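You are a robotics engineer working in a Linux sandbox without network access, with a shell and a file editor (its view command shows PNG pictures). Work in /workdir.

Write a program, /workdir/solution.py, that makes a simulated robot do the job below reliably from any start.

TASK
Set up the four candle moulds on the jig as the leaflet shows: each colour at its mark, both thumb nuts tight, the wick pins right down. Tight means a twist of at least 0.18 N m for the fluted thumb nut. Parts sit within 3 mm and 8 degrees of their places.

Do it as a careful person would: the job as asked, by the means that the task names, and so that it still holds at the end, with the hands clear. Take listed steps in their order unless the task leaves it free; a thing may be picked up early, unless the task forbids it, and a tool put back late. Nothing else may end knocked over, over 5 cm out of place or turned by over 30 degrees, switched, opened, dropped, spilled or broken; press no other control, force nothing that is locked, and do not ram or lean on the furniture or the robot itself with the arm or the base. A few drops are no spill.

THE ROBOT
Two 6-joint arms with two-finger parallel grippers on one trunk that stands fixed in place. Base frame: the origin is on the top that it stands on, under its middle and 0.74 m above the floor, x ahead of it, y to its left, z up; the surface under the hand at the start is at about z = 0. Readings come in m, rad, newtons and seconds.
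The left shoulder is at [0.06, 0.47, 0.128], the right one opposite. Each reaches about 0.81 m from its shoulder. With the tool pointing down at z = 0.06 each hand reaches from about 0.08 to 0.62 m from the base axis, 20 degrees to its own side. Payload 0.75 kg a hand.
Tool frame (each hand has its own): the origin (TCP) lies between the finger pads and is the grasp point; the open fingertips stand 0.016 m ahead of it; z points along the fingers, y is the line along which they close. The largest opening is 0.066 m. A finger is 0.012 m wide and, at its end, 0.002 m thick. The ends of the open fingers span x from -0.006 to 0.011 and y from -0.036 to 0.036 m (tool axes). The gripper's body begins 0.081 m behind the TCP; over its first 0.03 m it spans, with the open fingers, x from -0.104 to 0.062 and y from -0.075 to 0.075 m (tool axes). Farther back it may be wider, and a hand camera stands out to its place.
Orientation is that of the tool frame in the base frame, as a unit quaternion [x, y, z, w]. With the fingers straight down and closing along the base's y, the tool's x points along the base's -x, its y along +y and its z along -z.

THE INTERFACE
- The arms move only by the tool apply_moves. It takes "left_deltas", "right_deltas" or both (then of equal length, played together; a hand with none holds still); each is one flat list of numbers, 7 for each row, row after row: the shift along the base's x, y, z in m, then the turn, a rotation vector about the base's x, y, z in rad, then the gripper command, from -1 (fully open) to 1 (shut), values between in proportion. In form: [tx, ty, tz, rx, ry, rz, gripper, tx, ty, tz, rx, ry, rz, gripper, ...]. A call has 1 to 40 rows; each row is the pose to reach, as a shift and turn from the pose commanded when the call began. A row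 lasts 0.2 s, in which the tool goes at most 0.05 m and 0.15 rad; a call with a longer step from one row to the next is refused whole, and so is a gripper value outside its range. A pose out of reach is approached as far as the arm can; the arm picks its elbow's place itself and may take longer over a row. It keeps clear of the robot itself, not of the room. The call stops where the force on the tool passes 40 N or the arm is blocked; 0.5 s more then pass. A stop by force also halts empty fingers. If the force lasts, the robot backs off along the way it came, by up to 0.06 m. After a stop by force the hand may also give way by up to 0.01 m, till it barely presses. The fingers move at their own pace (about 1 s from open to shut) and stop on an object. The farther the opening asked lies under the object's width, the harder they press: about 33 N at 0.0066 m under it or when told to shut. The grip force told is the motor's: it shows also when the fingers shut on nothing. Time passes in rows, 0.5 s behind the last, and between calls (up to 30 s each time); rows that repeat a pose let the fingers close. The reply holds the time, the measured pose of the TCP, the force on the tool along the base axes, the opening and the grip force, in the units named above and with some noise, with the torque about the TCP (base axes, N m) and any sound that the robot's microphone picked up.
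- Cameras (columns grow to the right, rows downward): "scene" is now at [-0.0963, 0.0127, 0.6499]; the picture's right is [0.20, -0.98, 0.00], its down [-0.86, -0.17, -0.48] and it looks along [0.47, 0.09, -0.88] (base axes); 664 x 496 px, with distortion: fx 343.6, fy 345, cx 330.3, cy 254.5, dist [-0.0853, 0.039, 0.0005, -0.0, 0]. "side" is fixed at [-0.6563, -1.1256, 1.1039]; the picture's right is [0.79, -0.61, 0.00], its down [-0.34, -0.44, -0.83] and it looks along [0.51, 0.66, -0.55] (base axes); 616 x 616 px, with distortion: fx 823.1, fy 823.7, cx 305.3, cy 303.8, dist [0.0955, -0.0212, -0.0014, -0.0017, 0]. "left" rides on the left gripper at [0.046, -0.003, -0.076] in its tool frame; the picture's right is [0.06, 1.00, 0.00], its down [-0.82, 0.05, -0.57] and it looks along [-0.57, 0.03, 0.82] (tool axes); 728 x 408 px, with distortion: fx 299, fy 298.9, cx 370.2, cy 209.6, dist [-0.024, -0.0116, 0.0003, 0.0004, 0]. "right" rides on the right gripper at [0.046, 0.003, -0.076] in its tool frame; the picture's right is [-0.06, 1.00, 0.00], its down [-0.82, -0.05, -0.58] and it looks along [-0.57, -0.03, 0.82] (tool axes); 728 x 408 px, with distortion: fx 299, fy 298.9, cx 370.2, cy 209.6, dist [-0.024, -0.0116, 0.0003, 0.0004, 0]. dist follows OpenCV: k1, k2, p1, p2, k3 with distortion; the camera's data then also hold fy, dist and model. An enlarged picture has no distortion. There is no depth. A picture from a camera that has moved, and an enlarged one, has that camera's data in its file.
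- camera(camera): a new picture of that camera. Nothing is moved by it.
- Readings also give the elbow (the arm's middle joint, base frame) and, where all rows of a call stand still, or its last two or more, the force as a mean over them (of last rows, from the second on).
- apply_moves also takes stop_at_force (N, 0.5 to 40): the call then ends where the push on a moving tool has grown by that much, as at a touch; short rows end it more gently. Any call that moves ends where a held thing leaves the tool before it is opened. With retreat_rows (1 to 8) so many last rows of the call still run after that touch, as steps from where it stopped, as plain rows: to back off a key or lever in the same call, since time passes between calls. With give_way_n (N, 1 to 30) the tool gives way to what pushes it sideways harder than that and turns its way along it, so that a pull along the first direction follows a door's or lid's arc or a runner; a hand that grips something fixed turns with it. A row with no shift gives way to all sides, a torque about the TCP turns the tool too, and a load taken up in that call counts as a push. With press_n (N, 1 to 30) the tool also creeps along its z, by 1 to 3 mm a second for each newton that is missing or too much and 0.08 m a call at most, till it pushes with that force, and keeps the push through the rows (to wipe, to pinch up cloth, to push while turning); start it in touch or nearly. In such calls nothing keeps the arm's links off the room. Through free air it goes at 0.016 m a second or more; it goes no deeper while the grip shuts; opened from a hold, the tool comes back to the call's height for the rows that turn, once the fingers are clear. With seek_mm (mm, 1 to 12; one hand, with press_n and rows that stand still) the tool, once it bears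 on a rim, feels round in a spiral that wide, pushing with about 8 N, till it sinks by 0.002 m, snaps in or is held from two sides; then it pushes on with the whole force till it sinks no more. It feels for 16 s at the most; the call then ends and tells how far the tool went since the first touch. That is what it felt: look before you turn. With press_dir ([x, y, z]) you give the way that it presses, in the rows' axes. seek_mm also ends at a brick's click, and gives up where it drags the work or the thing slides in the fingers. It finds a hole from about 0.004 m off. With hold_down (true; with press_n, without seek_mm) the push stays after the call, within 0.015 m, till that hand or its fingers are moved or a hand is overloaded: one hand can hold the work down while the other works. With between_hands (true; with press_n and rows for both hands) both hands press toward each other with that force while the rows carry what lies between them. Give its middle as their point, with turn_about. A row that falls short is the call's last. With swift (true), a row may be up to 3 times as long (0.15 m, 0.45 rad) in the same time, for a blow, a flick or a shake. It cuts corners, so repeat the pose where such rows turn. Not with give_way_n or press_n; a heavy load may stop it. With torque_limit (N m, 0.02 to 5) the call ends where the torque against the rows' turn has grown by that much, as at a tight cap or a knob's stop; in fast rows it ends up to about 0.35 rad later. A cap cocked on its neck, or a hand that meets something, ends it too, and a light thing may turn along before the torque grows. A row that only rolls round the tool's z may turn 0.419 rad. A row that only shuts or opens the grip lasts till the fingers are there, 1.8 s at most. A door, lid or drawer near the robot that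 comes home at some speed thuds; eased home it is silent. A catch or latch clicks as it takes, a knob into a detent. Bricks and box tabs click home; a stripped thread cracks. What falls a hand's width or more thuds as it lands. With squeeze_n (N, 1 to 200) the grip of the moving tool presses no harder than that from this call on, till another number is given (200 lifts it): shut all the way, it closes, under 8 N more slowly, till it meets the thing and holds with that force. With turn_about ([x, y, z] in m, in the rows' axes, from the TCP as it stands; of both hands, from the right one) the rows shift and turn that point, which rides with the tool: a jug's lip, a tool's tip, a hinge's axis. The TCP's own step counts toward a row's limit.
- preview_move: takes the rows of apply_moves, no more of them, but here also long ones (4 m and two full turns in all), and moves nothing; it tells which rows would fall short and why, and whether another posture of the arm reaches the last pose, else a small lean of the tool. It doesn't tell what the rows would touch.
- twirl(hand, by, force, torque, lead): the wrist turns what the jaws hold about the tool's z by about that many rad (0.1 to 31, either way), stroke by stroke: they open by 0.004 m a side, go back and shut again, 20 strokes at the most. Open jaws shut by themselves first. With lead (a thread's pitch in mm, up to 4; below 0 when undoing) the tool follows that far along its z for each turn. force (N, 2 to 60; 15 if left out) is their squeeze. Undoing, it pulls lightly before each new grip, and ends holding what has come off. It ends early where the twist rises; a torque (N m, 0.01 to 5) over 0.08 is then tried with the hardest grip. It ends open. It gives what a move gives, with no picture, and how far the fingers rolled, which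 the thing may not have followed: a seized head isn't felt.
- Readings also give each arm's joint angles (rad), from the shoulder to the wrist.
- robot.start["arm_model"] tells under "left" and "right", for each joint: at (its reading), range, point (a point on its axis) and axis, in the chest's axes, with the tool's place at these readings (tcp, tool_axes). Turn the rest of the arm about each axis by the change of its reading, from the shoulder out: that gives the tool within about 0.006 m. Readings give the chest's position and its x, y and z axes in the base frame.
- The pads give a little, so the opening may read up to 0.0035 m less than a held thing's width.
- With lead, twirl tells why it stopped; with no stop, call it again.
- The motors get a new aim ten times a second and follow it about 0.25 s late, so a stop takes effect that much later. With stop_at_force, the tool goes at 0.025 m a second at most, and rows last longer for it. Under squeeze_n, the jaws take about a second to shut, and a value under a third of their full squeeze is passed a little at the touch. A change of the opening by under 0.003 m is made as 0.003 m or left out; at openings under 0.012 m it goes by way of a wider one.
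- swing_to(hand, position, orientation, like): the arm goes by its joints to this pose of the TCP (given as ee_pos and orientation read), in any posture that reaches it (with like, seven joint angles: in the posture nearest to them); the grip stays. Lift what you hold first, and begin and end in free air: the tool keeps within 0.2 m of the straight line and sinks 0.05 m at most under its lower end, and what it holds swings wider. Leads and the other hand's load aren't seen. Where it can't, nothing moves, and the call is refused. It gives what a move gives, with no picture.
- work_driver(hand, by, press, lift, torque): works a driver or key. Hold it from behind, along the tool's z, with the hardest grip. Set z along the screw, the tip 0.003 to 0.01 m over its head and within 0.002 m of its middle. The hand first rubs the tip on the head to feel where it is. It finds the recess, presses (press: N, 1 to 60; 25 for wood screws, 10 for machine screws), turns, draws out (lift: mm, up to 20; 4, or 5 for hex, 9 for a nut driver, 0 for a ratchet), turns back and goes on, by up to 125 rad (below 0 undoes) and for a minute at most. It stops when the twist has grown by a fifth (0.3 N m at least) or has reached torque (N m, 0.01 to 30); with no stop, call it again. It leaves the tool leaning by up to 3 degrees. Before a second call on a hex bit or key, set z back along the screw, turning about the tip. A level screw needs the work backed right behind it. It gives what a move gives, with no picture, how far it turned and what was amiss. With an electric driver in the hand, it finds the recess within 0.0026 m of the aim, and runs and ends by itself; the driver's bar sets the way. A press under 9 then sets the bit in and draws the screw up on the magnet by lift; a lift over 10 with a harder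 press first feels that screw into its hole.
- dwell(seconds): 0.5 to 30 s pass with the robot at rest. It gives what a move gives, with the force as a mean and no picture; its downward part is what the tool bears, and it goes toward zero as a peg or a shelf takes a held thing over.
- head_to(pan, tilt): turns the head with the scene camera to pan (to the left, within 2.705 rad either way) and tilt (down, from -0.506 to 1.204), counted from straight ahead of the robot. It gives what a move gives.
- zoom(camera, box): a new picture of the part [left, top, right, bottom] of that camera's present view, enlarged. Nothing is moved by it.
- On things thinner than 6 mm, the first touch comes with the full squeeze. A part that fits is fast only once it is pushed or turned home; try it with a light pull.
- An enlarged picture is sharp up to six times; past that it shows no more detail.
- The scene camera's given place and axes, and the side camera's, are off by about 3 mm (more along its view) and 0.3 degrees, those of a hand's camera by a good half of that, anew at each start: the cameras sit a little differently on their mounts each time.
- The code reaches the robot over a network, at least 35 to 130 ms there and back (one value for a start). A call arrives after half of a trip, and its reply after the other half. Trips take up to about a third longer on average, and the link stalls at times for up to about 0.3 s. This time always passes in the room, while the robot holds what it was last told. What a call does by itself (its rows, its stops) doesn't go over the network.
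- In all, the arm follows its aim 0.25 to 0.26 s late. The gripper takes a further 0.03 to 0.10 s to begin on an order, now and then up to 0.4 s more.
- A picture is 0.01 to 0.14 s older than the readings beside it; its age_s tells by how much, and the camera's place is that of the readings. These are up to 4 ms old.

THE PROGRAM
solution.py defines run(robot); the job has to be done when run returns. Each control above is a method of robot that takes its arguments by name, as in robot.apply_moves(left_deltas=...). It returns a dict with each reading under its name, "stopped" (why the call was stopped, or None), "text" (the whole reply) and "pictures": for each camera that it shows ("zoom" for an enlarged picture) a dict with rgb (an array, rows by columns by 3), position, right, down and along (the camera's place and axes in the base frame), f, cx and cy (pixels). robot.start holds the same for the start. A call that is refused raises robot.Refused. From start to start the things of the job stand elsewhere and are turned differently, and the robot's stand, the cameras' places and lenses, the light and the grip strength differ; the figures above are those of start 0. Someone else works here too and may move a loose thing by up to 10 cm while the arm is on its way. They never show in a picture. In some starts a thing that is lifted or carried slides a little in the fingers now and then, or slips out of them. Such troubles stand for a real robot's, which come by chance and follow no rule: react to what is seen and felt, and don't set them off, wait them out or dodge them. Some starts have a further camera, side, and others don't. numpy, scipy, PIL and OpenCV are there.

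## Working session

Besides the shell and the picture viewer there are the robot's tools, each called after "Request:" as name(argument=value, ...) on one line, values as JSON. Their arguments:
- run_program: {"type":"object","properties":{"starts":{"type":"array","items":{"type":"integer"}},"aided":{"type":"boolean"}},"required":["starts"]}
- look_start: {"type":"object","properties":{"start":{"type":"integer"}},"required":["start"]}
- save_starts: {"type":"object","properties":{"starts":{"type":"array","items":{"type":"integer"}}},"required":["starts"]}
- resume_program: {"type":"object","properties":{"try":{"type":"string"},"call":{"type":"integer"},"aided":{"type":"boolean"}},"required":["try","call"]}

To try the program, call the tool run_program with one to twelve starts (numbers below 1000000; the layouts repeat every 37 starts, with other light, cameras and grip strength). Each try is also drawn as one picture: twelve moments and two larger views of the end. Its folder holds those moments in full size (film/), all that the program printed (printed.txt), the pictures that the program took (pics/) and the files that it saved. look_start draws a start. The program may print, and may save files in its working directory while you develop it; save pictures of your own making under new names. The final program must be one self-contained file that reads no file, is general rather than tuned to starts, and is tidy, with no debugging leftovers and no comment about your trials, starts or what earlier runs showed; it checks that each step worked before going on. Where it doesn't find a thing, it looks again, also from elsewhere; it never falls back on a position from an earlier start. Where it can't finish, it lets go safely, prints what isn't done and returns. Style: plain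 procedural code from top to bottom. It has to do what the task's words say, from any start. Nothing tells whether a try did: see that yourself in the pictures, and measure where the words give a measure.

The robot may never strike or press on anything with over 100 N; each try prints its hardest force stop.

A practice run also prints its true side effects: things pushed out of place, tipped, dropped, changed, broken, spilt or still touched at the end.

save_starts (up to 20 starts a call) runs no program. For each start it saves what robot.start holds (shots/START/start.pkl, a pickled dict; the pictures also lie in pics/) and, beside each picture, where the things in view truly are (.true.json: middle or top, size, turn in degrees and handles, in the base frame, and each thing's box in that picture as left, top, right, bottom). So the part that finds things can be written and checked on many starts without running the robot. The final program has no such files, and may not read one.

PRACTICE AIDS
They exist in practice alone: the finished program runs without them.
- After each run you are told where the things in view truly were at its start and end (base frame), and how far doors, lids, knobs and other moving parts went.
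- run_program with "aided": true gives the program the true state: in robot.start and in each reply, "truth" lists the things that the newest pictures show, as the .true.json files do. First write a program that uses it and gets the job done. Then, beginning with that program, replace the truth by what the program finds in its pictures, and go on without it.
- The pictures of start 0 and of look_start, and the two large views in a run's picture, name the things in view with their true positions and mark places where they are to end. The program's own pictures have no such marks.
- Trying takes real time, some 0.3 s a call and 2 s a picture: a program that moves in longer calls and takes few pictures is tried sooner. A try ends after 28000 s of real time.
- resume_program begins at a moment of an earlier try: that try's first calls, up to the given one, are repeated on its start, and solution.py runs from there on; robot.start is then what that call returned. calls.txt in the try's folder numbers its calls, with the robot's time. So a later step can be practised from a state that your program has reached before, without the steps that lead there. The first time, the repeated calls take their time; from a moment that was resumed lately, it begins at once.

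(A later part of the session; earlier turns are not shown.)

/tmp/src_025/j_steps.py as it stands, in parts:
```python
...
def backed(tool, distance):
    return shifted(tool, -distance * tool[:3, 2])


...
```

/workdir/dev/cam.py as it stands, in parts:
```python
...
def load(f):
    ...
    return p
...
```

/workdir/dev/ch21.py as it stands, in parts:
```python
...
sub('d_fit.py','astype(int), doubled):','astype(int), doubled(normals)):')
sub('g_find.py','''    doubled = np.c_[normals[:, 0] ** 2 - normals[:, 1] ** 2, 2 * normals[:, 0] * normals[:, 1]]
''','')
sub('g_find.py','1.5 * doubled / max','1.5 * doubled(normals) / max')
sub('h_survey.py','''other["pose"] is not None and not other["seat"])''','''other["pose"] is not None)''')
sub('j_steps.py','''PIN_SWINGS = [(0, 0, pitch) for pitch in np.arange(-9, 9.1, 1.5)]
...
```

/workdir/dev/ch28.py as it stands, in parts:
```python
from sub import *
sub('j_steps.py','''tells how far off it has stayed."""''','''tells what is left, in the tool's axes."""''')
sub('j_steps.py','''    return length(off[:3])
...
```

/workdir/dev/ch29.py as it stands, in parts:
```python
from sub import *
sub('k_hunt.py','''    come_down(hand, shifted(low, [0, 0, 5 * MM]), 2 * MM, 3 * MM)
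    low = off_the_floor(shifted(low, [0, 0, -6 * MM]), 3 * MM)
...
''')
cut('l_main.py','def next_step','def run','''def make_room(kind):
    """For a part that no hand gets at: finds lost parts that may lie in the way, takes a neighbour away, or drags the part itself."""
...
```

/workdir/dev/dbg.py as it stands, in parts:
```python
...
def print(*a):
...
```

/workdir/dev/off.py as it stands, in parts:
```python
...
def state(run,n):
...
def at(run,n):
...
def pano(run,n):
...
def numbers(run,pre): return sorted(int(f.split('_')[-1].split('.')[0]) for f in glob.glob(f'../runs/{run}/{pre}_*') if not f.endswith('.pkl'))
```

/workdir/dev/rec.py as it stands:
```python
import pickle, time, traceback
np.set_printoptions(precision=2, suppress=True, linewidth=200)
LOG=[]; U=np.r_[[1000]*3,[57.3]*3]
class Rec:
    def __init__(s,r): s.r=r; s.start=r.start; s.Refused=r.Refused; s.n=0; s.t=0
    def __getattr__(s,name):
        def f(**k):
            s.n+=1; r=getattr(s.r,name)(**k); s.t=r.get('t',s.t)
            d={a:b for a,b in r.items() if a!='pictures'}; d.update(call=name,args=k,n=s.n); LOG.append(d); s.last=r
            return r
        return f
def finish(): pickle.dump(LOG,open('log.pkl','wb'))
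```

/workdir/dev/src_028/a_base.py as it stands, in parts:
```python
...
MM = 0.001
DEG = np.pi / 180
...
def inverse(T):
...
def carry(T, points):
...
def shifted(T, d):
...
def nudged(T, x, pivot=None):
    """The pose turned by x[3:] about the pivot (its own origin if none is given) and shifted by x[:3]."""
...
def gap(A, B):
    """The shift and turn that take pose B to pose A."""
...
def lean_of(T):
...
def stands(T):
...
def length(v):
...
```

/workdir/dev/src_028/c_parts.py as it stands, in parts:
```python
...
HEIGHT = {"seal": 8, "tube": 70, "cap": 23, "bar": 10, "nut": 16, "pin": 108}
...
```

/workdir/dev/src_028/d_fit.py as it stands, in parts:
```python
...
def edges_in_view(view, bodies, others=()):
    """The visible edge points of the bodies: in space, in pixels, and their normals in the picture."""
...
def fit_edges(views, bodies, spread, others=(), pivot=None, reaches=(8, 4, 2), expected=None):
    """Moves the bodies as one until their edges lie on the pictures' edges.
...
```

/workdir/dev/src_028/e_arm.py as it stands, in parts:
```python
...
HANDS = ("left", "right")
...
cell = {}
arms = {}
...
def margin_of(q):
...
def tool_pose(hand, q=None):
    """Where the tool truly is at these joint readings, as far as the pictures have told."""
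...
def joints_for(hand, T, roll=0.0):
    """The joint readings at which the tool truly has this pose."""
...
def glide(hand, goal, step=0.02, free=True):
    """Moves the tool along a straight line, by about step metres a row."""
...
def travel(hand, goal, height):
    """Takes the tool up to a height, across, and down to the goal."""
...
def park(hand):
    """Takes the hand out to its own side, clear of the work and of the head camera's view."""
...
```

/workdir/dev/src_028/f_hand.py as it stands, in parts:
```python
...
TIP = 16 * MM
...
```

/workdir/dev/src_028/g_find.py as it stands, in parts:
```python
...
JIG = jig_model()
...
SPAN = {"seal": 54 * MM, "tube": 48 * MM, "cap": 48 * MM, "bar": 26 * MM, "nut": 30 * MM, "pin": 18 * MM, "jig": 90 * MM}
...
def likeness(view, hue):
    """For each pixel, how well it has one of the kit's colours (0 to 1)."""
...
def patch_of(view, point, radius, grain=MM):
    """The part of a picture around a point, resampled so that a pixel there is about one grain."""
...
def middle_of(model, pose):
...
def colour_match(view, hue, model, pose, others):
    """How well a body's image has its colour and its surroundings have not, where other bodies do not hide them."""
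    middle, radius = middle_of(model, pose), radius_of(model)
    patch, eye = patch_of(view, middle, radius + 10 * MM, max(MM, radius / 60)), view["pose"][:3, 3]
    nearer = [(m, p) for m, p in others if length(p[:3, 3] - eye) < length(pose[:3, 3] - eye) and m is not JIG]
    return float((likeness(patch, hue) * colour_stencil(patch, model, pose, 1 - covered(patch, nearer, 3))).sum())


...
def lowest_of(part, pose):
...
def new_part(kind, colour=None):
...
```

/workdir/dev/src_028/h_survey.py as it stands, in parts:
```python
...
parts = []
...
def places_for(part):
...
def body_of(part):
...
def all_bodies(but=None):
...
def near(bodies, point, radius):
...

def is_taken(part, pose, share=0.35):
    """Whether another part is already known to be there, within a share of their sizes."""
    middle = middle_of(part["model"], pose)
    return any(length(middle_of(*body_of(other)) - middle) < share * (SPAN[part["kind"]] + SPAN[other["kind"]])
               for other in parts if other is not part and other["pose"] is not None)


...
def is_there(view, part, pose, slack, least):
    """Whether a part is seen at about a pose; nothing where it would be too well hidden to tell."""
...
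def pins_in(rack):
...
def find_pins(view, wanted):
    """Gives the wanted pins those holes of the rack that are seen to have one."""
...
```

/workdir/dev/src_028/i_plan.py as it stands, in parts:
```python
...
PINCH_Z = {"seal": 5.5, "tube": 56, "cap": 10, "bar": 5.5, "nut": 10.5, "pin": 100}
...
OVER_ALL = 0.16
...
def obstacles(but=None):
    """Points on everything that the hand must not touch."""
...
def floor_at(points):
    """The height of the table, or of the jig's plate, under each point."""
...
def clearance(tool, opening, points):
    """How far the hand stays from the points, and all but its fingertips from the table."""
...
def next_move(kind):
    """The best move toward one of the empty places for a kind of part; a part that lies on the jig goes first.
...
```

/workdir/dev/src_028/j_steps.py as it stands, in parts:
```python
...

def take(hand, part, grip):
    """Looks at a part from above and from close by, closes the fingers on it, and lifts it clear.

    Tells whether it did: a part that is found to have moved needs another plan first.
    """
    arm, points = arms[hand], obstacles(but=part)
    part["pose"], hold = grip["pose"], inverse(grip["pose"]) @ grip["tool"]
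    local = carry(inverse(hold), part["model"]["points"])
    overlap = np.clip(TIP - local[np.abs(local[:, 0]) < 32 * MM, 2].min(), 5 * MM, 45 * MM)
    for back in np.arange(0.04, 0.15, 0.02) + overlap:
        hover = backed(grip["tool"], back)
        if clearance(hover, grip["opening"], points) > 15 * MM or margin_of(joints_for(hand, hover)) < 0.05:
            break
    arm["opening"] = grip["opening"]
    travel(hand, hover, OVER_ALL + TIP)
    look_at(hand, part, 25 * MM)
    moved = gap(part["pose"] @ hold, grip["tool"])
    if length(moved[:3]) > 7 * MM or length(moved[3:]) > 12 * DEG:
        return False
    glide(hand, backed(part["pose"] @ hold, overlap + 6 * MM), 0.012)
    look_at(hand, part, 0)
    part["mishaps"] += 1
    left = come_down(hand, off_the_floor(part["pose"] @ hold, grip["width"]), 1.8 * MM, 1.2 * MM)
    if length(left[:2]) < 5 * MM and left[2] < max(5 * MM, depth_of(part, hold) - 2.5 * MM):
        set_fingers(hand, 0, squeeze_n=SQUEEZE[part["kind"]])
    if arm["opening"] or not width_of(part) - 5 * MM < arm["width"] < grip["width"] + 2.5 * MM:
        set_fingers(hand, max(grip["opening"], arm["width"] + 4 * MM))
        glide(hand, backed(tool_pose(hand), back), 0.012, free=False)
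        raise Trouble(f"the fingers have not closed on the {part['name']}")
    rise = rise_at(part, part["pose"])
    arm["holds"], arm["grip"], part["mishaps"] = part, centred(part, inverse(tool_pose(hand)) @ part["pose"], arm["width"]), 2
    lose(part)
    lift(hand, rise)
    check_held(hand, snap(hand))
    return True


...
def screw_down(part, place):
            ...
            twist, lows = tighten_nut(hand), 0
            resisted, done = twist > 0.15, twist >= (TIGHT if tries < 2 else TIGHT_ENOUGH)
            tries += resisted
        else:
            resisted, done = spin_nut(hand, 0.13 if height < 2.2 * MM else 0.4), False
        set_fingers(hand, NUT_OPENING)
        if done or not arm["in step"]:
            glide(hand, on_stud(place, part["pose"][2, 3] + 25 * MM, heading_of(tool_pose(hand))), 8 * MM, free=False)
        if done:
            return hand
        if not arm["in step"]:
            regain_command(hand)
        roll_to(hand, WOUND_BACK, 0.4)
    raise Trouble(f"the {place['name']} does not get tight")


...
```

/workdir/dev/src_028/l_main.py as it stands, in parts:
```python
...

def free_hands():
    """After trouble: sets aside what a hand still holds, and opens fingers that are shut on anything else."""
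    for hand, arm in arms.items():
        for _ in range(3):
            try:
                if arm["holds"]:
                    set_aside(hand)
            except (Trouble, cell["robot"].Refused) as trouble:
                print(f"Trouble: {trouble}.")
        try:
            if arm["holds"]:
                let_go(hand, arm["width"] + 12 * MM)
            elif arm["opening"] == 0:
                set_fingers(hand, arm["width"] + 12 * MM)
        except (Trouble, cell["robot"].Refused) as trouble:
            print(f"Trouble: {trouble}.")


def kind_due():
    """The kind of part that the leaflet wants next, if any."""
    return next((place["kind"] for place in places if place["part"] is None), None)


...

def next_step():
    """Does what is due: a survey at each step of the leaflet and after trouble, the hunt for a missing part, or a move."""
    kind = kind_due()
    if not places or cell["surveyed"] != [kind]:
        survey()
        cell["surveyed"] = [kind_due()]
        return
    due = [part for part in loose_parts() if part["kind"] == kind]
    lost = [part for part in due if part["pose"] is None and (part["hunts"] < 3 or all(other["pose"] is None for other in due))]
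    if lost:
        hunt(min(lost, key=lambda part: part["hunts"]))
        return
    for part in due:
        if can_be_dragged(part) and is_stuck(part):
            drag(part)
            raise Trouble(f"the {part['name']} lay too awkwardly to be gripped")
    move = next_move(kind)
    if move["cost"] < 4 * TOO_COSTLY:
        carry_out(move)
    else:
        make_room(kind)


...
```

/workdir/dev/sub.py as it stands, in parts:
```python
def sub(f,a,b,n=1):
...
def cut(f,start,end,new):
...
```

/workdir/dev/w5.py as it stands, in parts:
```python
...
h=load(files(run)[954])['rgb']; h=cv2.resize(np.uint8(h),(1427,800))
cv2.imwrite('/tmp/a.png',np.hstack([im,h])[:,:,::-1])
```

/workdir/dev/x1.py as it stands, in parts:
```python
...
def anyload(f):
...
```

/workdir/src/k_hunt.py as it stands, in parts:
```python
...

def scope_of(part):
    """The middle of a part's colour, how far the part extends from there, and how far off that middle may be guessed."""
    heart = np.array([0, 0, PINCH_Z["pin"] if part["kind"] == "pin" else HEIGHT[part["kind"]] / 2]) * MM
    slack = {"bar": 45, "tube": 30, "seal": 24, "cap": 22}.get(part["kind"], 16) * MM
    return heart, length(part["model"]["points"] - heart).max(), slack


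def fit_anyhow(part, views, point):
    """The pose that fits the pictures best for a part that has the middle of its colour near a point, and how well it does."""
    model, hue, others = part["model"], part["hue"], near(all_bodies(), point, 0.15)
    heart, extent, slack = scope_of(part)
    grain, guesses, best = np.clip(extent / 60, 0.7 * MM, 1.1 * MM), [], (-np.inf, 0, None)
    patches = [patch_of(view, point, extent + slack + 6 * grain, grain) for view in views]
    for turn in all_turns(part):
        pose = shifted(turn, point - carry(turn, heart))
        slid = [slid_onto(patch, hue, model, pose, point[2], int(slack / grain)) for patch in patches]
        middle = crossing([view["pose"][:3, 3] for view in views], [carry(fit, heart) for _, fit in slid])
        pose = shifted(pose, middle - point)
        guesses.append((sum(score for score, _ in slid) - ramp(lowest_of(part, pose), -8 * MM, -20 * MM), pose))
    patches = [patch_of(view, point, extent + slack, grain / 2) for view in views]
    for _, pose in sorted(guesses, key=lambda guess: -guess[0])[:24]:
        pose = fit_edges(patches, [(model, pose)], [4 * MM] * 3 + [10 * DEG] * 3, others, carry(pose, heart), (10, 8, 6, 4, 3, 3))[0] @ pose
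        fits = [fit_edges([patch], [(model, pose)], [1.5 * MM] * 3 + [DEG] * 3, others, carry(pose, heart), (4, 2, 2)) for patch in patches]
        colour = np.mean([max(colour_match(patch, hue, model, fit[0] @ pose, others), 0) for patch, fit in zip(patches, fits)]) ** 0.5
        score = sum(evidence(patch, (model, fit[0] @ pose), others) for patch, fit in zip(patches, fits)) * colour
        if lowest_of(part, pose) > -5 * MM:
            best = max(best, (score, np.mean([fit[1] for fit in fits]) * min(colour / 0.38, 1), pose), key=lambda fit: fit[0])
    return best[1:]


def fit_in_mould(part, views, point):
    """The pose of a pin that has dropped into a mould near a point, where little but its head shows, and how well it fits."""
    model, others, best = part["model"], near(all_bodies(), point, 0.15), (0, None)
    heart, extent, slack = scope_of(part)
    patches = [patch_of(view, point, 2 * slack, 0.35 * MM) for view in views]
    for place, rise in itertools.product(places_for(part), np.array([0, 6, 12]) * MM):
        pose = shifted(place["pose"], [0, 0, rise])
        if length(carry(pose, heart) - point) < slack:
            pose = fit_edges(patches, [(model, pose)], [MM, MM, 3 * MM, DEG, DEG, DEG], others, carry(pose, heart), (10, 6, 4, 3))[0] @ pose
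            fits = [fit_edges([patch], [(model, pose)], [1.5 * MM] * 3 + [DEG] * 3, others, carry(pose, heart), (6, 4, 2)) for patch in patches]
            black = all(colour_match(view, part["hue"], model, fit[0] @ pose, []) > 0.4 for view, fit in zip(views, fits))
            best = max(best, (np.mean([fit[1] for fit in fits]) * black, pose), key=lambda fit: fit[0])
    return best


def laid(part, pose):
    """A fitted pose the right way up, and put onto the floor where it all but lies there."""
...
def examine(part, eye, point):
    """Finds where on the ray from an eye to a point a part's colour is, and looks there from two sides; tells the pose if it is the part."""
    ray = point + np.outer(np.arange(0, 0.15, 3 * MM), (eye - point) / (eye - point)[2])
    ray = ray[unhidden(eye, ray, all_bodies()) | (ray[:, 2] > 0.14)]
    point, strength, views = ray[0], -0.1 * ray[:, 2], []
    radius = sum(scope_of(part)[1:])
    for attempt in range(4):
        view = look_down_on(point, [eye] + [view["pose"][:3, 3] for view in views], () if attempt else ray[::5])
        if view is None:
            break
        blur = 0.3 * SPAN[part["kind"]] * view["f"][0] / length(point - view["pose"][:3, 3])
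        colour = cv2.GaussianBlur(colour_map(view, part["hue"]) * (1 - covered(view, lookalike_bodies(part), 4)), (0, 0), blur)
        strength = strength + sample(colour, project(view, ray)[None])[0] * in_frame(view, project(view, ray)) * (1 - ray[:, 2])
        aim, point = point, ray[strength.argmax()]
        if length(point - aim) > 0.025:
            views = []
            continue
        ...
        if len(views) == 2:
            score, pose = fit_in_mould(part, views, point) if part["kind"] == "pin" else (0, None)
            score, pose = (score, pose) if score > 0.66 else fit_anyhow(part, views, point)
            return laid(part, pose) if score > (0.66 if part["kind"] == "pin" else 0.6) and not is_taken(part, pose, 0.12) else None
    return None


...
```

```bash
cd /workdir/dev; bash lg.sh 025_start127 1270 1315 170 | grep -v -e bear -e glide -e held -e follow | tail -20; python3 - <<'E'
from sub import *
sub('k_hunt.py','''def scope_of(part):
    """The middle of a part's colour, how far the part extends from there, and how far off that middle may be guessed."""
    heart = np.array([0, 0, PINCH_Z["pin"] if part["kind"] == "pin" else HEIGHT[part["kind"]] / 2]) * MM
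    slack''','''def scope_of(part):
    """The middle of a part's colour, how far the part extends from there, and how far off that middle may be guessed."""
    heart = heart_of(part, np.eye(4))
    slack''')
sub('h_survey.py','''def is_taken(part, pose, share=0.35):
    """Whether another part is already known to be there, within a share of their sizes."""
    middle = middle_of(part["model"], pose)
    return any(length(middle_of(*body_of(other)) - middle) < share * (SPAN[part["kind"]] + SPAN[other["kind"]])
               for other in parts if other is not part and other["pose"] is not None)
''','''def heart_of(part, pose):
    """The middle of a part, or of a pin's head."""
    return carry(pose, [0, 0, (100 if part["kind"] == "pin" else HEIGHT[part["kind"]] / 2) * MM])


def is_taken(part, pose, share=0.35):
    """Whether another part is already known to be there, within a share of their sizes."""
    heart = heart_of(part, pose)
    return any(length(heart_of(other, other["pose"]) - heart) < max(share * (SPAN[part["kind"]] + SPAN[other["kind"]]), 10 * MM)
               for other in parts if other is not part and other["pose"] is not None)
''')
sub('k_hunt.py','''        if lowest_of(part, pose) > -5 * MM:
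            best''','''        floats = part["kind"] == "pin" and not stands(pose) and lowest_of(part, pose) > floor_at(pose[:3, 3]) + 6 * MM
        if lowest_of(part, pose) > -5 * MM and not floats:
            best''')
sub('k_hunt.py','''    heart, extent, slack = scope_of(part)
    patches = [patch_of(view, point, 2 * slack, 0.35 * MM) for view in views]''','''    heart, _, slack = scope_of(part)
    patches = [patch_of(view, point, 2.5 * slack, 0.35 * MM) for view in views]''')
sub('k_hunt.py','''        if length(carry(pose, heart) - point) < slack:
            pose = fit''','''        if length(carry(pose, heart) - point) < 1.5 * slack:
            pose = fit''')
E
cat > x2.py <<'E'
from x1 import *
for f in sorted(glob.glob('../runs/02[1-8]_*/any_*.pkl')):
    d=pickle.load(open(f,'rb'))
    if d['kind']!='pin' or d['point'][2]<0.09: continue
    part,views,point,res=anyload(f)
    s,p=fit_in_mould(part,views,point); s2,p2=fit_anyhow(part,views,point)
    print(f[8:],'was %.2f'%res[0],'lean %.0f'%(lean_of(res[1])/DEG),point*1000,'| %.2f'%s, None if p is None else (p[:3,3]*1000,round(lean_of(p)/DEG)),'| %.2f'%s2,None if p2 is None else (p2[:3,3]*1000,round(lean_of(p2)/DEG),is_taken(part,p2,0.12)),flush=True)
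E
timeout 560 python3 x2.py
```

```text
1272 2131 fing R 29.80 w 29.8 N 0.0 moved [-0.4 0.5 0.2 0.2 -0.0 0.0]
1274 2132 measure R pin 0.98/1 arm [-0.0 -0.0 0.0 -0. 0. -0. ] part [245.5 87.2 21.4] -0.3 0.5
1274 2132 sits True
1274 2132 ===== pin -> yellow pin R 4.32 tilt 16.0 cant 0.0 head 44.7 29.6 at [381.1 -283.4 4.5 ] to [244.5 11.1 22. ]
1276 2138 measure R pin 0.70/1 arm [0.4 -0.4 0.1 -0.2 -0.3 -0.0] part [379.4 -283.8 4.2] -45.4 0.0
1278 2139 measure R pin 0.89/1 arm [-0.3 -0. 0.1 -0.2 -0.2 0. ] part [379.4 -283.5 4.1] -45.4 0.3
1281 2143 fing R 0.00 w 16.3 N 19.0 moved [-0.9 0.5 0.1 -0.0 0.1 0.1]
1287 2152 HEARD thud
1287 2152 DROPPED pin [242.76 10.8 274.5] thud
1287 2152 bring_over raised Trouble('injected drop of the pin')
1287 2152 TROUBLE Trouble('injected drop of the pin')
1300 2160 survey missing ['pin']
1303 2169 look_down_on [244.53 11.1 113. ] ('left', array([164.5, 151.1, 230.0]))
1307 2175 look_down_on [244.53 11.1 137. ] ('left', array([308.3 , 121.3, 228.3]))
1308 2175 fit_anyhow pin 0.91 point [244.5 11.1 137. ] [244.3 10.3 75.7] lean 2.2 low 21.3
1308 2175 examine pin [244.53 11.1 5. ] [244.3 10.3 75.7] lean 2.2 low 21.3
1308 2175 hunt pin True [244.53 11.1 76.2 ] lean 0.0 low 21.8
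1308 2175 ===== pin -> purple pin R 2.55 tilt -0.0 cant 0.0 head 29.7 29.6 at [381.3 -243.4 4.5 ] to [244.1 -78.8 22. ]
1312 2218 measure R pin 0.74/1 arm [-0.0 0.1 -0.0 0.1 0.1 0. ] part [379.8 -243.3 4.2] -60.3 0.4
1314 2219 measure R pin 0.73/1 arm [-0.0 -0. -0.1 -0.0 -0.0 0. ] part [379.8 -243.2 4.1] -60.3 0.5
025_start114/any_1032.pkl was 0.94 lean 4 [ 375.93 -376.85  101.  ] | 0.00 None | 0.66 (array([ 372.88, -371.72,    5.76]), 4, False)
025_start127/any_1308.pkl was 0.91 lean 2 [244.53  11.16 137.  ] | 0.00 None | 0.55 (array([241.45,   8.13,  21.34]), 3, False)
025_start128/any_1098.pkl was 0.02 lean 75 [287.7  130.82 113.  ] | 0.00 None | 0.00 None
028_start153/any_1027.pkl was 0.56 lean 105 [ 280.   -129.04  104.  ] | 0.00 None | 0.31 (array([277.75, -69.88,  13.51]), 45, False)
028_start153/any_1034.pkl was 0.06 lean 11 [284.65 -71.1  119.  ] | 0.00 None | 0.04 (array([299.54, -64.16,  26.49]), 6, False)
028_start153/any_1203.pkl was 0.46 lean 98 [ 280.11 -126.7   104.  ] | 0.00 None | 0.44 (array([290.03, -80.09,  13.89]), 29, True)
028_start153/any_1212.pkl was 0.86 lean 15 [281.51 -34.58 113.  ] | 0.00 None | 0.00 None
028_start153/any_1260.pkl was 0.47 lean 78 [290.28 -40.19 113.  ] | 0.00 None | 0.00 (array([315.88, -30.73,  -2.94]), 10, False)
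028_start153/any_1282.pkl was 0.05 lean 13 [284.77 -71.23 119.  ] | 0.00 None | 0.00 (array([ 270.51, -117.29,   16.97]), 29, False)
028_start153/any_1290.pkl was 0.94 lean 10 [ 278.55 -130.28  110.  ] | 0.00 None | 0.00 None
028_start153/any_1344.pkl was 0.17 lean 59 [ 290.23 -130.19  113.  ] | 0.00 None | 0.00 None
028_start153/any_1366.pkl was 0.49 lean 27 [278.4  -70.14 128.  ] | 0.00 None | 0.00 None
028_start153/any_1374.pkl was 0.47 lean 91 [ 280.09 -129.23  104.  ] | 0.00 None | 0.36 (array([284.95, -79.64,  13.16]), 29, True)
028_start153/any_1401.pkl was 0.41 lean 2 [295.96 -86.61 131.  ] | 0.00 None | 0.40 (array([298.26, -85.62,  69.94]), 3, False)
028_start156/any_1171.pkl was 0.94 lean 4 [ 369.53 -347.24  104.  ] | 0.00 None | 0.93 (array([ 369.91, -344.19,    4.09]), 1, False)
028_start159/any_1430.pkl was 0.60 lean 16 [288.67 177.25 116.  ] | 0.73 (array([289.89, 177.19,  20.92]), 0) | 0.00 None
028_start159/any_1450.pkl was 0.48 lean 105 [291.06 178.35 116.  ] | 0.85 (array([289.5 , 178.19,  20.63]), 0) | 0.00 (array([246.38, 174.7 ,  22.36]), 27, False)
028_start159/any_1460.pkl was 0.82 lean 76 [283.24 -20.64 113.  ] | 0.00 None | 0.73 (array([313.04, -33.45,   8.32]), 14, False)
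028_start159/any_1487.pkl was 0.48 lean 91 [286.91 -78.75 113.  ] | 0.00 None | 0.00 None
```

```bash
cd /workdir/dev; cat > x3.py <<'E'
from x1 import *
for f in sorted(glob.glob('../runs/02[1-8]_*/any_*.pkl')):
    d=pickle.load(open(f,'rb'))
    if d['kind']!='pin' or d['res'][0]<0.45: continue
    part,views,point,res=anyload(f); pose=res[1]; model=part['model']; heart,extent,slack=scope_of(part); others=near(all_bodies(),point,0.15)
    patches=[patch_of(view,point,extent+slack,0.85*MM) for view in views]
    fits=[fit_edges([patch],[(model,pose)],[1.5*MM]*3+[DEG]*3,others,carry(pose,heart),(4,2,2)) for patch in patches]
    print(f[8:],'was %.2f'%res[0],'lean %.0f'%(lean_of(res[1])/DEG),point*1000,'share',np.array([x[1] for x in fits]),'col',np.array([colour_match(p,'black',model,x[0]@pose,others) for p,x in zip(patches,fits)]),np.array([colour_match(p,'black',model,x[0]@pose,[]) for p,x in zip(patches,fits)]))
part,views,point,res=anyload('../runs/025_start127/any_1308.pkl')
ims=[]
for v in views:
    p=patch_of(v,point,0.05,0.25*MM); im=np.uint8(p['rgb'].clip(0,255)).copy()
    for place in places_for(part):
        for u in edges_in_view(p,[(part['model'],place['pose'])],near(all_bodies(),point,0.15))[1]: cv2.circle(im,(int(u[0]),int(u[1])),1,(0,255,0),-1)
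    ims.append(np.vstack([im,np.uint8(np.dstack([likeness(p,'black')]*3)*255)]))
cv2.imwrite('/tmp/a.png',np.hstack(ims)[:,:,::-1])
E
python3 x3.py
```

```text
025_start111/any_1113.pkl was 0.92 lean 85 [ 312.5  -146.18    8.  ] share [0.91 0.9 ] col [0.93 0.92] [0.93 0.92]
025_start112/any_1113.pkl was 0.79 lean 119 [ 356.95 -235.33   11.  ] share [0.85 0.93] col [0.88 0.11] [0.88 0.78]
025_start112/any_1185.pkl was 0.85 lean 85 [120.18 -69.2    8.  ] share [0.98 0.98] col [0.14 0.82] [0.93 0.82]
025_start114/any_1032.pkl was 0.94 lean 4 [ 375.93 -376.85  101.  ] share [0.86 0.9 ] col [0.04 0.07] [0.81 0.82]
025_start121/any_1038.pkl was 0.70 lean 87 [468.85  83.03   8.  ] share [0.75 0.86] col [0.23 0.27] [0.87 0.84]
025_start124/any_1019.pkl was 0.74 lean 85 [ 304.98 -138.59    8.  ] share [0.75 0.96] col [0.17 0.88] [0.94 0.88]
025_start125/any_1232.pkl was 0.75 lean 85 [ 313.76 -219.65    8.  ] share [0.68 0.92] col [0.71 0.78] [0.71 0.78]
025_start125/any_1310.pkl was 0.75 lean 85 [ 320.77 -218.64   11.  ] share [0.7 0.7] col [0.72 0.9 ] [0.72 0.9 ]
025_start125/any_1354.pkl was 0.89 lean 85 [116.68 -79.31   8.  ] share [1.   0.93] col [0.12 0.82] [0.92 0.82]
025_start127/any_1308.pkl was 0.91 lean 2 [244.53  11.16 137.  ] share [0.93 0.89] col [0.02 0.  ] [0.82 0.56]
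025_start128/any_1119.pkl was 0.84 lean 85 [147.11 122.82   5.  ] share [0.76 0.96] col [0.83 0.9 ] [0.83 0.9 ]
028_start150/any_1002.pkl was 0.74 lean 87 [ 284.51 -651.73    8.  ] share [0.79 0.82] col [0.93 0.82] [0.93 0.82]
028_start152/any_1084.pkl was 0.69 lean 85 [ 325.33 -190.36   11.  ] share [0.79 0.76] col [0.9  0.89] [0.9  0.89]
028_start153/any_1027.pkl was 0.56 lean 105 [ 280.   -129.04  104.  ] share [0.67 0.7 ] col [-0.05  0.23] [0.02 0.23]
028_start153/any_1045.pkl was 0.65 lean 90 [ 446.29 -314.19    5.  ] share [0.52 0.72] col [0.49 0.58] [0.5  0.58]
028_start153/any_1203.pkl was 0.46 lean 98 [ 280.11 -126.7   104.  ] share [0.57 0.53] col [0.16 0.08] [0.12 0.08]
028_start153/any_1212.pkl was 0.86 lean 15 [281.51 -34.58 113.  ] share [1.   0.81] col [-0.    0.03] [0.68 0.81]
028_start153/any_1260.pkl was 0.47 lean 78 [290.28 -40.19 113.  ] share [0.91 0.95] col [0.   0.07] [0.   0.07]
028_start153/any_1290.pkl was 0.94 lean 10 [ 278.55 -130.28  110.  ] share [0.92 0.91] col [-0.02  0.05] [0.78 0.81]
028_start153/any_1366.pkl was 0.49 lean 27 [278.4  -70.14 128.  ] share [0.51 0.46] col [0.   0.48] [-0.01  0.58]
028_start153/any_1374.pkl was 0.47 lean 91 [ 280.09 -129.23  104.  ] share [0.53 0.53] col [0.1  0.08] [0.08 0.08]
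028_start153/any_1425.pkl was 0.56 lean 87 [341.62 -35.42   8.  ] share [0.74 0.9 ] col [0.16 0.26] [0.16 0.26]
028_start154/any_1196.pkl was 0.70 lean 84 [342.59 -84.21   8.  ] share [0.96 0.52] col [0.19 0.29] [0.9  0.86]
028_start155/any_1127.pkl was 0.79 lean 85 [ 287.04 -228.31   11.  ] share [0.77 0.85] col [0.89 0.81] [0.89 0.81]
028_start155/any_1241.pkl was 0.89 lean 85 [145.5  -41.25   8.  ] share [0.92 0.82] col [0.95 0.08] [0.95 0.82]
028_start156/any_1171.pkl was 0.94 lean 4 [ 369.53 -347.24  104.  ] share [0.9 1. ] col [0.09 0.03] [0.8  0.85]
028_start159/any_1430.pkl was 0.60 lean 16 [288.67 177.25 116.  ] share [0.67 0.61] col [0.78 0.24] [0.78 0.57]
028_start159/any_1450.pkl was 0.48 lean 105 [291.06 178.35 116.  ] share [0.41 0.6 ] col [0.06 0.71] [0.65 0.71]
028_start159/any_1460.pkl was 0.82 lean 76 [283.24 -20.64 113.  ] share [1.   0.78] col [ 0.06 -0.16] [0.25 0.09]
028_start159/any_1487.pkl was 0.48 lean 91 [286.91 -78.75 113.  ] share [0.67 0.47] col [0.   0.33] [0.05 0.33]
028_start160/any_1060.pkl was 0.89 lean 84 [430.81 -60.99  11.  ] share [0.95 0.87] col [0.13 0.16] [0.87 0.8 ]
028_start166/any_1096.pkl was 0.85 lean 85 [ 457.24 -281.61   11.  ] share [0.75 0.96] col [ 0.16 -0.01] [0.88 0.85]
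028_start167/any_1131.pkl was 0.73 lean 85 [ 370.53 -265.25    8.  ] share [0.63 0.81] col [0.77 0.81] [0.77 0.81]
```

View /tmp/a.png

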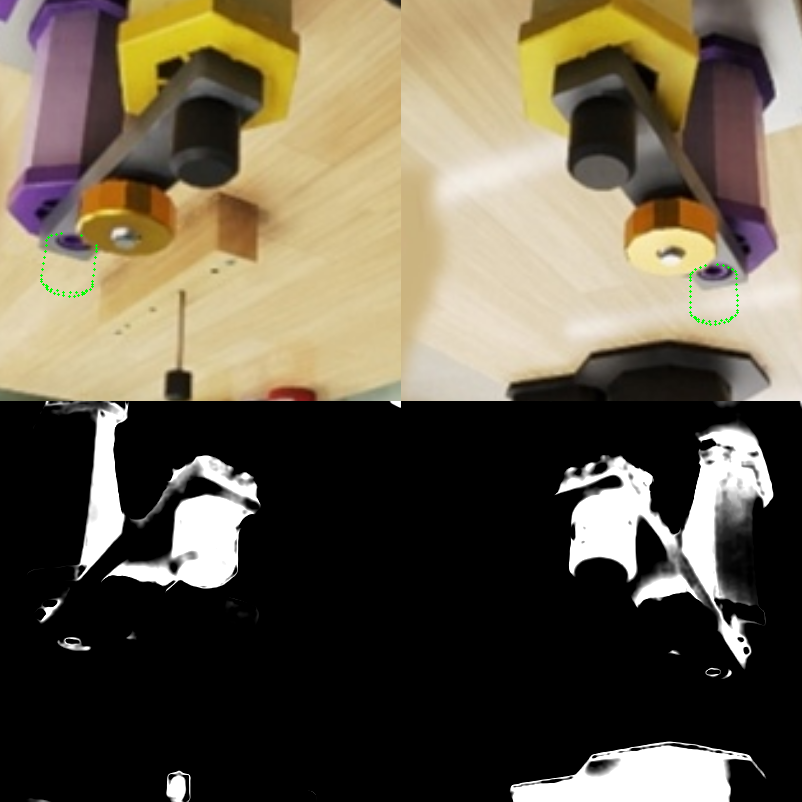

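```bash
cd /workdir/dev; python3 - <<'E'
from sub import *
sub('k_hunt.py','''        floats = part["kind"] == "pin" and not stands(pose) and lowest_of(part, pose) > floor_at(pose[:3, 3]) + 6 * MM
        if lowest_of(part, pose) > -5 * MM and not floats:
            best = max(best, (score, np.mean([fit[1] for fit in fits]) * min(colour / 0.38, 1), pose), key=lambda fit: fit[0])
''','''        if lowest_of(part, pose) > -5 * MM:
            best = max(best, (score, np.mean([fit[1] for fit in fits]) * min(colour / plain, 1), pose), key=lambda fit: fit[0])
''')
sub('k_hunt.py','''    grain, guesses, best = np.clip(extent / 60, 0.7 * MM, 1.1 * MM), [], (-np.inf, 0, None)
''','''    grain, guesses, best = np.clip(extent / 60, 0.7 * MM, 1.1 * MM), [], (-np.inf, 0, None)
    plain = 0.87 if model["black"] else 0.38
''')
sub('k_hunt.py','''    """The pose that fits the pictures best for a part that has the middle of its colour near a point, and how well it does."""
''','''    """The pose that fits the pictures best for a part that has the middle of its colour near a point, and how well it does.

    Shadows are black too, so the colour of a pin's head has to be plainer than that of other parts.
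    """
''')
sub('k_hunt.py','''            score, pose = (score, pose) if score > 0.66 else fit_anyhow(part, views, point)
            return laid(part, pose) if score > (0.66 if part["kind"] == "pin" else 0.6) and not is_taken(part, pose, 0.12) else None
''','''            score, pose = (score, pose) if score > 0.6 else fit_anyhow(part, views, point)
            return laid(part, pose) if score > 0.6 and not is_taken(part, pose, 0.12) else None
''')
sub('k_hunt.py','''            black = all(colour_match(view, part["hue"], model, fit[0] @ pose, []) > 0.4 for view, fit in zip(views, fits))''','''            black = all(colour_match(view, part["hue"], model, fit[0] @ pose, others) > 0.4 for view, fit in zip(views, fits))''')
sub('g_find.py','''    """How well a body's image has its colour and its surroundings have not, where other bodies do not hide them."""
''','''    """How well a body's image has its colour and its surroundings have not, where other bodies do not hide them.

    A pin's head stands above the others.
    """
''')
sub('g_find.py','''    nearer = [(m, p) for m, p in others if length(p[:3, 3] - eye) < length(pose[:3, 3] - eye) and m is not JIG]''','''    nearer = [(m, p) for m, p in others if length(p[:3, 3] - eye) < length(pose[:3, 3] - eye) and m is not JIG and not model["black"]]''')
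sub('j_steps.py','''def take(hand, part, grip):''','''def hover_for(hand, grip, overlap, points):
    """A pose with room around it from which to look at a part: back along the fingers, or upward where something stands there."""
    hover = backed(grip["tool"], overlap + 0.02)
    for _ in range(6):
        back, up = (clearance(pose, grip["opening"], points) for pose in (backed(hover, 0.02), shifted(hover, [0, 0, 0.02])))
        hover = backed(hover, 0.02) if back > min(up - 1 * MM, 6 * MM) else shifted(hover, [0, 0, 0.02])
        if clearance(hover, grip["opening"], points) > 15 * MM or margin_of(joints_for(hand, hover)) < 0.05:
            break
    return hover


def take(hand, part, grip):''')
sub('j_steps.py','''    for back in np.arange(0.04, 0.15, 0.02) + overlap:
        hover = backed(grip["tool"], back)
        if clearance(hover, grip["opening"], points) > 15 * MM or margin_of(joints_for(hand, hover)) < 0.05:
            break
    arm["opening"] = grip["opening"]
    travel(hand, hover, OVER_ALL + TIP)
''','''    arm["opening"] = grip["opening"]
    travel(hand, hover_for(hand, grip, overlap, points), OVER_ALL + TIP)
''')
sub('j_steps.py','''        glide(hand, backed(tool_pose(hand), back), 0.012, free=False)
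''','''        glide(hand, backed(tool_pose(hand), overlap + 6 * MM), 0.012, free=False)
''')
E
cat > x4.py <<'E'
from off import *
run='028_start153'; state(run,347); at(run,347)
part=[p for p in parts if p['name']=='pink tube'][0]
mv=next_move('tube'); grip=mv['take']; hand=mv['hand']; print(mv['cost'],hand,grip['tool'][:3,3]*1000,grip['tool'][:3,2])
points=obstacles(but=part); hold=inverse(grip['pose'])@grip['tool']
local = carry(inverse(hold), part["model"]["points"]); overlap = np.clip(TIP - local[np.abs(local[:, 0]) < 32 * MM, 2].min(), 5 * MM, 45 * MM)
print('overlap',overlap,[round(clearance(backed(grip['tool'],b),grip['opening'],points)*1000) for b in np.arange(0,0.2,0.01)])
h=hover_for(hand,grip,overlap,points); c=backed(grip['tool'],overlap+0.006); print(h[:3,3]*1000,[round(clearance(nudged(h,s*gap(c,h)),grip['opening'],points)*1000) for s in np.linspace(0,1,8)])
E
python3 x4.py; sed -i 's/d\[.point.\]\[2\]<0.09/d["res"][0]<0.45/' x2.py; (timeout 570 python3 x2.py > /tmp/x2.txt 2>&1 &) ; sleep 1
```

```text
12.814424461273425 left [ 92.59 105.85  26.71] [-0.81 -0.21 -0.54]
overlap 0.03545856992062026 [19, 20, 20, 20, 18, 18, 18, 15, 8, 2, -3, -6, -6, -4, 6, 14, 14, 17, 19, 20]
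[154.07 121.66 107.51] [20, 18, 15, 20, 20, 18, 18, 18]
```

```bash
cd /workdir/dev; grep -l -e 'shots' *.py | head -20; head -30 fake.py; grep -l 'find_pins\|recognise' *.py; ls ../shots | wc -l; sleep 200; cat /tmp/x2.txt | cut -c1-200
```

```text
fake.py
g3.py
g4.py
geo2.py
p2.py
tr.py
z4.py
# dry run of solution.py with a kinematic robot and blind stubs, to catch slips of the pen
import sys,os,numpy as np
from ld import src
os.makedirs('/tmp/dry',exist_ok=True); os.chdir('/tmp/dry')
exec(src()+open('/workdir/dev/rec.py').read()+open('/workdir/dev/dbg.py').read())
S=int(sys.argv[1]); LIMIT[0]=1e9
class Fake:
    class Refused(Exception): pass
    start=pickle.load(open(f'/workdir/shots/{S}/start.pkl','rb'))
    def __init__(s): s.cmd={}; s.t=0; s.w={h:0.066 for h in HANDS}; s.q={}; s.rolled=0
    def reply(s,stopped=None,tz=0):
        r={'t':s.t,'stopped':stopped,'text':''}
        for h in HANDS:
            q=s.q.get(h,arms[h]['q']); T=forward(h,q)[0]
            r.update({h+'_joint angles':np.insert(q*SIGNS[h],2,0).tolist(),h+'_ee_pos':T[:3,3].tolist(),h+'_orientation':Rotation.from_matrix(T[:3,:3]).as_quat().tolist(),h+'_width':s.w[h],h+'_grip_force':0.,h+'_contact_force':[0,0,0],h+'_torque':[0,0,tz]})
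        return r
    def apply_moves(s,left_deltas=None,right_deltas=None,**k):
        h='left' if left_deltas else 'right'; rows=np.array(left_deltas or right_deltas).reshape(-1,7); assert len(rows)<=40
        st=np.diff(np.vstack([np.zeros(6),rows[:,:6]]),axis=0); assert length(st[:,:3]).max()<0.05
        R=[np.eye(3)]+[rot_of(r[3:6]) for r in rows]; assert max(length(vec_of(a@b.T)) for a,b in zip(R,R[1:]))<(0.419 if length(st[:,:3]).max()<1e-6 else 0.15)
        s.t+=0.2*len(rows)+.5; s.q[h]=WANT.pop(h,s.q.get(h,arms[h]['q'])); s.w[h]=max((1-rows[-1,6])*0.033,HOLD[0] if rows[-1,6]>0.99 else 0)
        if 'torque_limit' in k:
            s.rolled+=1
            if s.rolled%9==0: return s.reply('torque',0.2)
        return s.reply(None,0.5 if s.rolled%9==0 else 0)
    def swing_to(s,**k): return s.reply()
    def head_to(s,**k): return s.reply()
    def dwell(s,**k): return s.reply()
WANT={}; HOLD=[0.0286]
_drive=drive
n9.py
z8.py
z9.py
20
025_start111/any_1113.pkl was 0.92 lean 85 [ 312.5  -146.18    8.  ] | 0.00 None | 0.97 (array([328.93, -50.76,   3.47]), 85, False)
025_start112/any_1113.pkl was 0.79 lean 119 [ 356.95 -235.33   11.  ] | 0.00 None | 0.78 (array([ 436.95, -262.7 ,   59.2 ]), 118, False)
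025_start112/any_1185.pkl was 0.85 lean 85 [120.18 -69.2    8.  ] | 0.00 None | 0.88 (array([189.09,  -0.85,   5.66]), 87, False)
025_start114/any_1032.pkl was 0.94 lean 4 [ 375.93 -376.85  101.  ] | 0.00 None | 0.92 (array([ 372.88, -371.72,    5.76]), 4, False)
025_start121/any_1038.pkl was 0.70 lean 87 [468.85  83.03   8.  ] | 0.00 None | 0.67 (array([545.86, 139.98,   3.87]), 88, False)
025_start124/any_1019.pkl was 0.74 lean 85 [ 304.98 -138.59    8.  ] | 0.00 None | 0.91 (array([264.87, -48.44,   3.4 ]), 85, False)
025_start125/any_1232.pkl was 0.75 lean 85 [ 313.76 -219.65    8.  ] | 0.00 None | 0.85 (array([ 392.95, -277.7 ,    3.95]), 86, False)
025_start125/any_1310.pkl was 0.75 lean 85 [ 320.77 -218.64   11.  ] | 0.00 None | 0.72 (array([ 393.04, -286.4 ,    7.09]), 87, False)
```

```bash
cd /workdir/dev; python3 - <<'E'
from sub import *
cut('l_main.py','def free_hands():','def kind_due():','''def attempt(step, *arguments):
    """Runs a step and tells whether it went through; a picture in which nothing can be fitted counts as trouble too."""
    try:
        step(*arguments)
    except (Trouble, cell["robot"].Refused, ValueError, IndexError, cv2.error) as trouble:
        print(f"Trouble: {trouble}.")
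        return False
    return True


def free_hands():
    """After trouble: sets aside what a hand still holds, and opens fingers that are shut on anything else."""
    for hand, arm in arms.items():
        for _ in range(3):
            if arm["holds"]:
                attempt(set_aside, hand)
        if arm["holds"]:
            attempt(let_go, hand, arm["width"] + 12 * MM)
        elif arm["opening"] == 0:
            attempt(set_fingers, hand, arm["width"] + 12 * MM)


''')
sub('l_main.py','''        try:
            next_step()
        except (Trouble, robot.Refused) as trouble:
            print(f"Trouble: {trouble}.")
            cell["surveyed"], troubles = [], troubles + 1
            free_hands()
    for hand in HANDS:
        try:
            park(hand)
        except (Trouble, robot.Refused) as trouble:
            print(f"Trouble: {trouble}.")
''','''        if not attempt(next_step):
            cell["surveyed"], troubles = [], troubles + 1
            free_hands()
    for hand in HANDS:
        attempt(park, hand)
''')
sub('j_steps.py','''        if done:
            return hand
''','''        if done:
            print(f"The {place['name']} has borne a twist of {twist:.2f} N m.")
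            return hand
''')
E
grep -n '\battempt\b' ../src/*.py; cat build.py lint.py; cat /tmp/x2.txt | cut -c1-200 | tail -n +9
```

```text
../src/j_steps.py:73:    for attempt in range(4):
../src/j_steps.py:74:        if attempt:
../src/j_steps.py:420:    for attempt in range(6):
../src/j_steps.py:423:        high = None if attempt % 2 else high_side(hand, view, part)
../src/k_hunt.py:133:    for attempt in range(4):
../src/k_hunt.py:134:        view = look_down_on(point, [eye] + [view["pose"][:3, 3] for view in views], () if attempt else ray[::5])
../src/l_main.py:6:def attempt(step, *arguments):
../src/l_main.py:21:                attempt(set_aside, hand)
../src/l_main.py:23:            attempt(let_go, hand, arm["width"] + 12 * MM)
../src/l_main.py:25:            attempt(set_fingers, hand, arm["width"] + 12 * MM)
../src/l_main.py:80:        if not attempt(next_step):
../src/l_main.py:84:        attempt(park, hand)
import sys
from ld import src
open('/workdir/solution.py','w').write((src(*sys.argv[1]) if sys.argv[1]!='all' else src())+''.join('\n'+open('/workdir/dev/'+f).read() for f in sys.argv[2:]))
import py_compile; py_compile.compile('/workdir/solution.py',cfile='/tmp/x.pyc',doraise=True)
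import ast,builtins,sys,symtable
from ld import src
s=src(); top=symtable.symtable(s,'s','exec'); G={x.get_name() for x in top.get_symbols() if x.is_assigned() or x.is_imported() or x.is_namespace()}
used=set()
def walk(t):
    for x in t.get_symbols():
        if x.is_referenced() and (x.is_global() or t is top):
            used.add(x.get_name())
            if x.get_name() not in G and not hasattr(builtins,x.get_name()): print('undefined',t.get_name(),x.get_name())
        if t is not top and x.is_local() and not x.is_referenced() and x.get_name()[0] not in '_.' and not any(x.get_name() in c.get_identifiers() for c in t.get_children()): print('unused local',t.get_name(),x.get_name())
    for c in t.get_children(): walk(c)
walk(top); print('unused',G-used); print(len(s.split('\n')),'lines; longest',max(map(len,s.split('\n'))))
025_start125/any_1354.pkl was 0.89 lean 85 [116.68 -79.31   8.  ] | 0.00 None | 0.90 (array([187.28,  -9.44,   5.24]), 87, False)
```

```bash
cd /workdir/dev; sed -i 's/\battempt(/try_step(/g' ../src/l_main.py; python3 lint.py | grep -v 'unused local'; pkill -f x2.py; cat > x5.py <<'E'
from x1 import *
for f in sys.argv[1:]:
    f='../runs/028_start'+f+'.pkl'
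    part,views,point,res=anyload(f)
    s,p=fit_in_mould(part,views,point); s2,p2=fit_anyhow(part,views,point)
    print(f[8:],'was %.2f'%res[0],'lean %.0f'%(lean_of(res[1])/DEG),point*1000,'| %.2f'%s, None if p is None else (p[:3,3]*1000,round(lean_of(p)/DEG)),'| %.2f'%s2,None if p2 is None else (p2[:3,3]*1000,round(lean_of(p2)/DEG),is_taken(part,p2,0.12)),flush=True)
E
export OMP_NUM_THREADS=1 OPENBLAS_NUM_THREADS=1
(timeout 300 python3 x5.py 153/any_1045 153/any_1212 153/any_1290 152/any_1084 > /tmp/x5a.txt 2>&1 &); timeout 300 python3 x5.py 159/any_1430 159/any_1460 154/any_1196 167/any_1131; sleep 10; cat /tmp/x5a.txt; head -30 z9.py
```

```text
unused {'run'}
2476 lines; longest 144
028_start159/any_1430.pkl was 0.60 lean 16 [288.67 177.25 116.  ] | 0.73 (array([289.89, 177.19,  20.92]), 0) | 0.57 (array([272.67, 199.37,  24.98]), 16, False)
028_start159/any_1460.pkl was 0.82 lean 76 [283.24 -20.64 113.  ] | 0.00 None | 0.39 (array([ 307.08, -122.04,   64.72]), 76, False)
028_start154/any_1196.pkl was 0.70 lean 84 [342.59 -84.21   8.  ] | 0.00 None | 0.82 (array([244.59, -78.02,   3.  ]), 85, False)
028_start167/any_1131.pkl was 0.73 lean 85 [ 370.53 -265.25    8.  ] | 0.00 None | 0.71 (array([ 398.54, -360.21,   11.64]), 91, False)
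028_start153/any_1045.pkl was 0.65 lean 90 [ 446.29 -314.19    5.  ] | 0.00 None | 0.57 (array([ 447.55, -397.4 ,   12.38]), 90, False)
028_start153/any_1212.pkl was 0.86 lean 15 [281.51 -34.58 113.  ] | 0.00 None | 0.88 (array([269.79, -56.51,  26.47]), 15, True)
028_start153/any_1290.pkl was 0.94 lean 10 [ 278.55 -130.28  110.  ] | 0.00 None | 0.94 (array([ 293.  , -113.14,   23.36]), 10, True)
028_start152/any_1084.pkl was 0.69 lean 85 [ 325.33 -190.36   11.  ] | 0.00 None | 0.67 (array([ 393.4 , -260.84,    6.45]), 87, False)
exec(open("off.py").read())
ims=[]
for run in ('016_start12','018_start9'):
    cell.clear(); N=numbers(run,'state'); state(run,N[0]); v=pano(run,numbers(run,'pano')[0])
    for p in parts: p['pose']=None
    print('rack' in cell, cell.get('rack',np.eye(4))[:3,3]); cell.pop('rack',None)
    find_pins(v,[p for p in parts if p['kind']=='pin']); recognise(v,[p for p in parts if p['kind']!='pin'])
    print('rack' in cell, cell.get('rack',np.eye(4))[:3,3], [p['name'] for p in parts if p['pose'] is None])
    nut=[p for p in parts if p['kind']=='nut'][0]
    print([(round(s,2),(T[:2,3]*1000).round()) for s,T in sightings(v,nut,all_bodies(),False)])
    im=draw(v,all_bodies(),[]) ; ims.append(im[380:1100,500:1900])
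cv2.imwrite('../pics/a.png',np.vstack(ims))
```

```bash
cd /workdir/dev; cat > x6.py <<'E'
from off import *
for run in sorted(os.path.basename(p) for p in glob.glob('../runs/02[38]_*')):
    cell.clear(); P=numbers(run,'pano'); N=numbers(run,'state')
    state(run,N[0]); v=pano(run,P[0])
    pins=[p for p in parts if p['kind']=='pin']
    for p in pins: p['pose']=None
    find_pins(v,list(pins)); first=sum(p['pose'] is not None for p in pins)
    state(run,N[-1]); v=pano(run,P[-1]); pins=[p for p in parts if p['kind']=='pin']
    extra=new_part('pin'); 
    rack=[is_there(v,extra,pose,2.5*MM,0.25) for pose in pins_in(cell['rack'])]
    seats=[is_there(v,pl['part'],pl['part']['pose'],1.2*MM,0.2) if pl['part'] else '-' for pl in places if pl['kind']=='pin']
    print(run,P[-1],N[-1],first,'rack',rack,'seats',seats,flush=True)
E
timeout 500 python3 x6.py
```

```text
023_start41 1130 1130 4 rack [False, False, False, False] seats [True, True, True, True]
023_start42 1001 1001 4 rack [False, False, False, False] seats [True, True, True, True]
023_start44 991 991 4 rack [False, False, False, False] seats [True, True, True, True]
023_start45 921 921 4 rack [False, False, False, False] seats [True, True, True, True]
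023_start48 1021 1021 4 rack [False, False, False, False] seats [True, True, True, True]
023_start51 1098 1098 4 rack [False, False, False, False] seats [True, True, True, True]
023_start52 978 978 4 rack [False, False, False, False] seats [True, True, True, True]
023_start53 1013 1013 4 rack [False, False, False, False] seats [True, True, True, True]
023_start55 958 958 4 rack [False, False, False, False] seats [True, True, True, True]
023_start76 1017 1017 4 rack [False, False, False, False] seats [True, True, True, True]
023_start84 1070 1070 4 rack [False, False, False, False] seats [True, True, True, True]
023_start86 948 971 4 rack [True, True, True, True] seats ['-', '-', '-', '-']
028_start150 1130 1130 4 rack [False, False, False, False] seats [True, True, True, True]
028_start152 1297 1297 4 rack [False, False, False, False] seats [True, True, True, True]
028_start153 1337 1426 4 rack [False, False, False, False] seats [True, True, True, '-']
028_start154 1251 1251 4 rack [False, False, False, False] seats [True, True, True, True]
028_start155 1287 1287 4 rack [False, False, False, False] seats [True, True, True, True]
028_start156 1239 1239 4 rack [False, False, False, False] seats [True, True, True, True]
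028_start157 1102 1102 4 rack [False, False, False, False] seats [True, True, True, True]
028_start159 1480 1501 4 rack [True, True, True, False] seats ['-', '-', '-', '-']
028_start160 1165 1165 4 rack [False, False, False, False] seats [True, True, True, True]
028_start163 1154 1154 4 rack [False, False, False, False] seats [True, True, True, True]
028_start166 1255 1255 4 rack [False, False, False, False] seats [True, True, True, True]
028_start167 1238 1238 4 rack [False, False, False, False] seats [True, True, True, True]
```

```bash
cd /workdir/dev; cp -r ../src src_029; timeout 200 python3 fake.py 3 2>&1 | tail -5 | cut -c1-200; python3 build.py all; python3 lint.py | grep -v 'unused local'; grep -n -i -E 'open\(|pickle|truth|debug|inject|start [0-9]' ../solution.py; wc -l ../solution.py; md5sum ../solution.py
```

```text
  [Previous line repeated 985 more times]
RecursionError: maximum recursion depth exceeded
  0     0 PRINT RecursionError('maximum recursion depth exceeded')
0 RecursionError('maximum recursion depth exceeded')
t 0
unused {'run'}
2476 lines; longest 144
793:    """Takes in a fit that had to move the room by this motion: in truth the tool is off by its inverse."""
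2475 ../solution.py
318e979fc61b631cbabf4aba301ea257  ../solution.py
```

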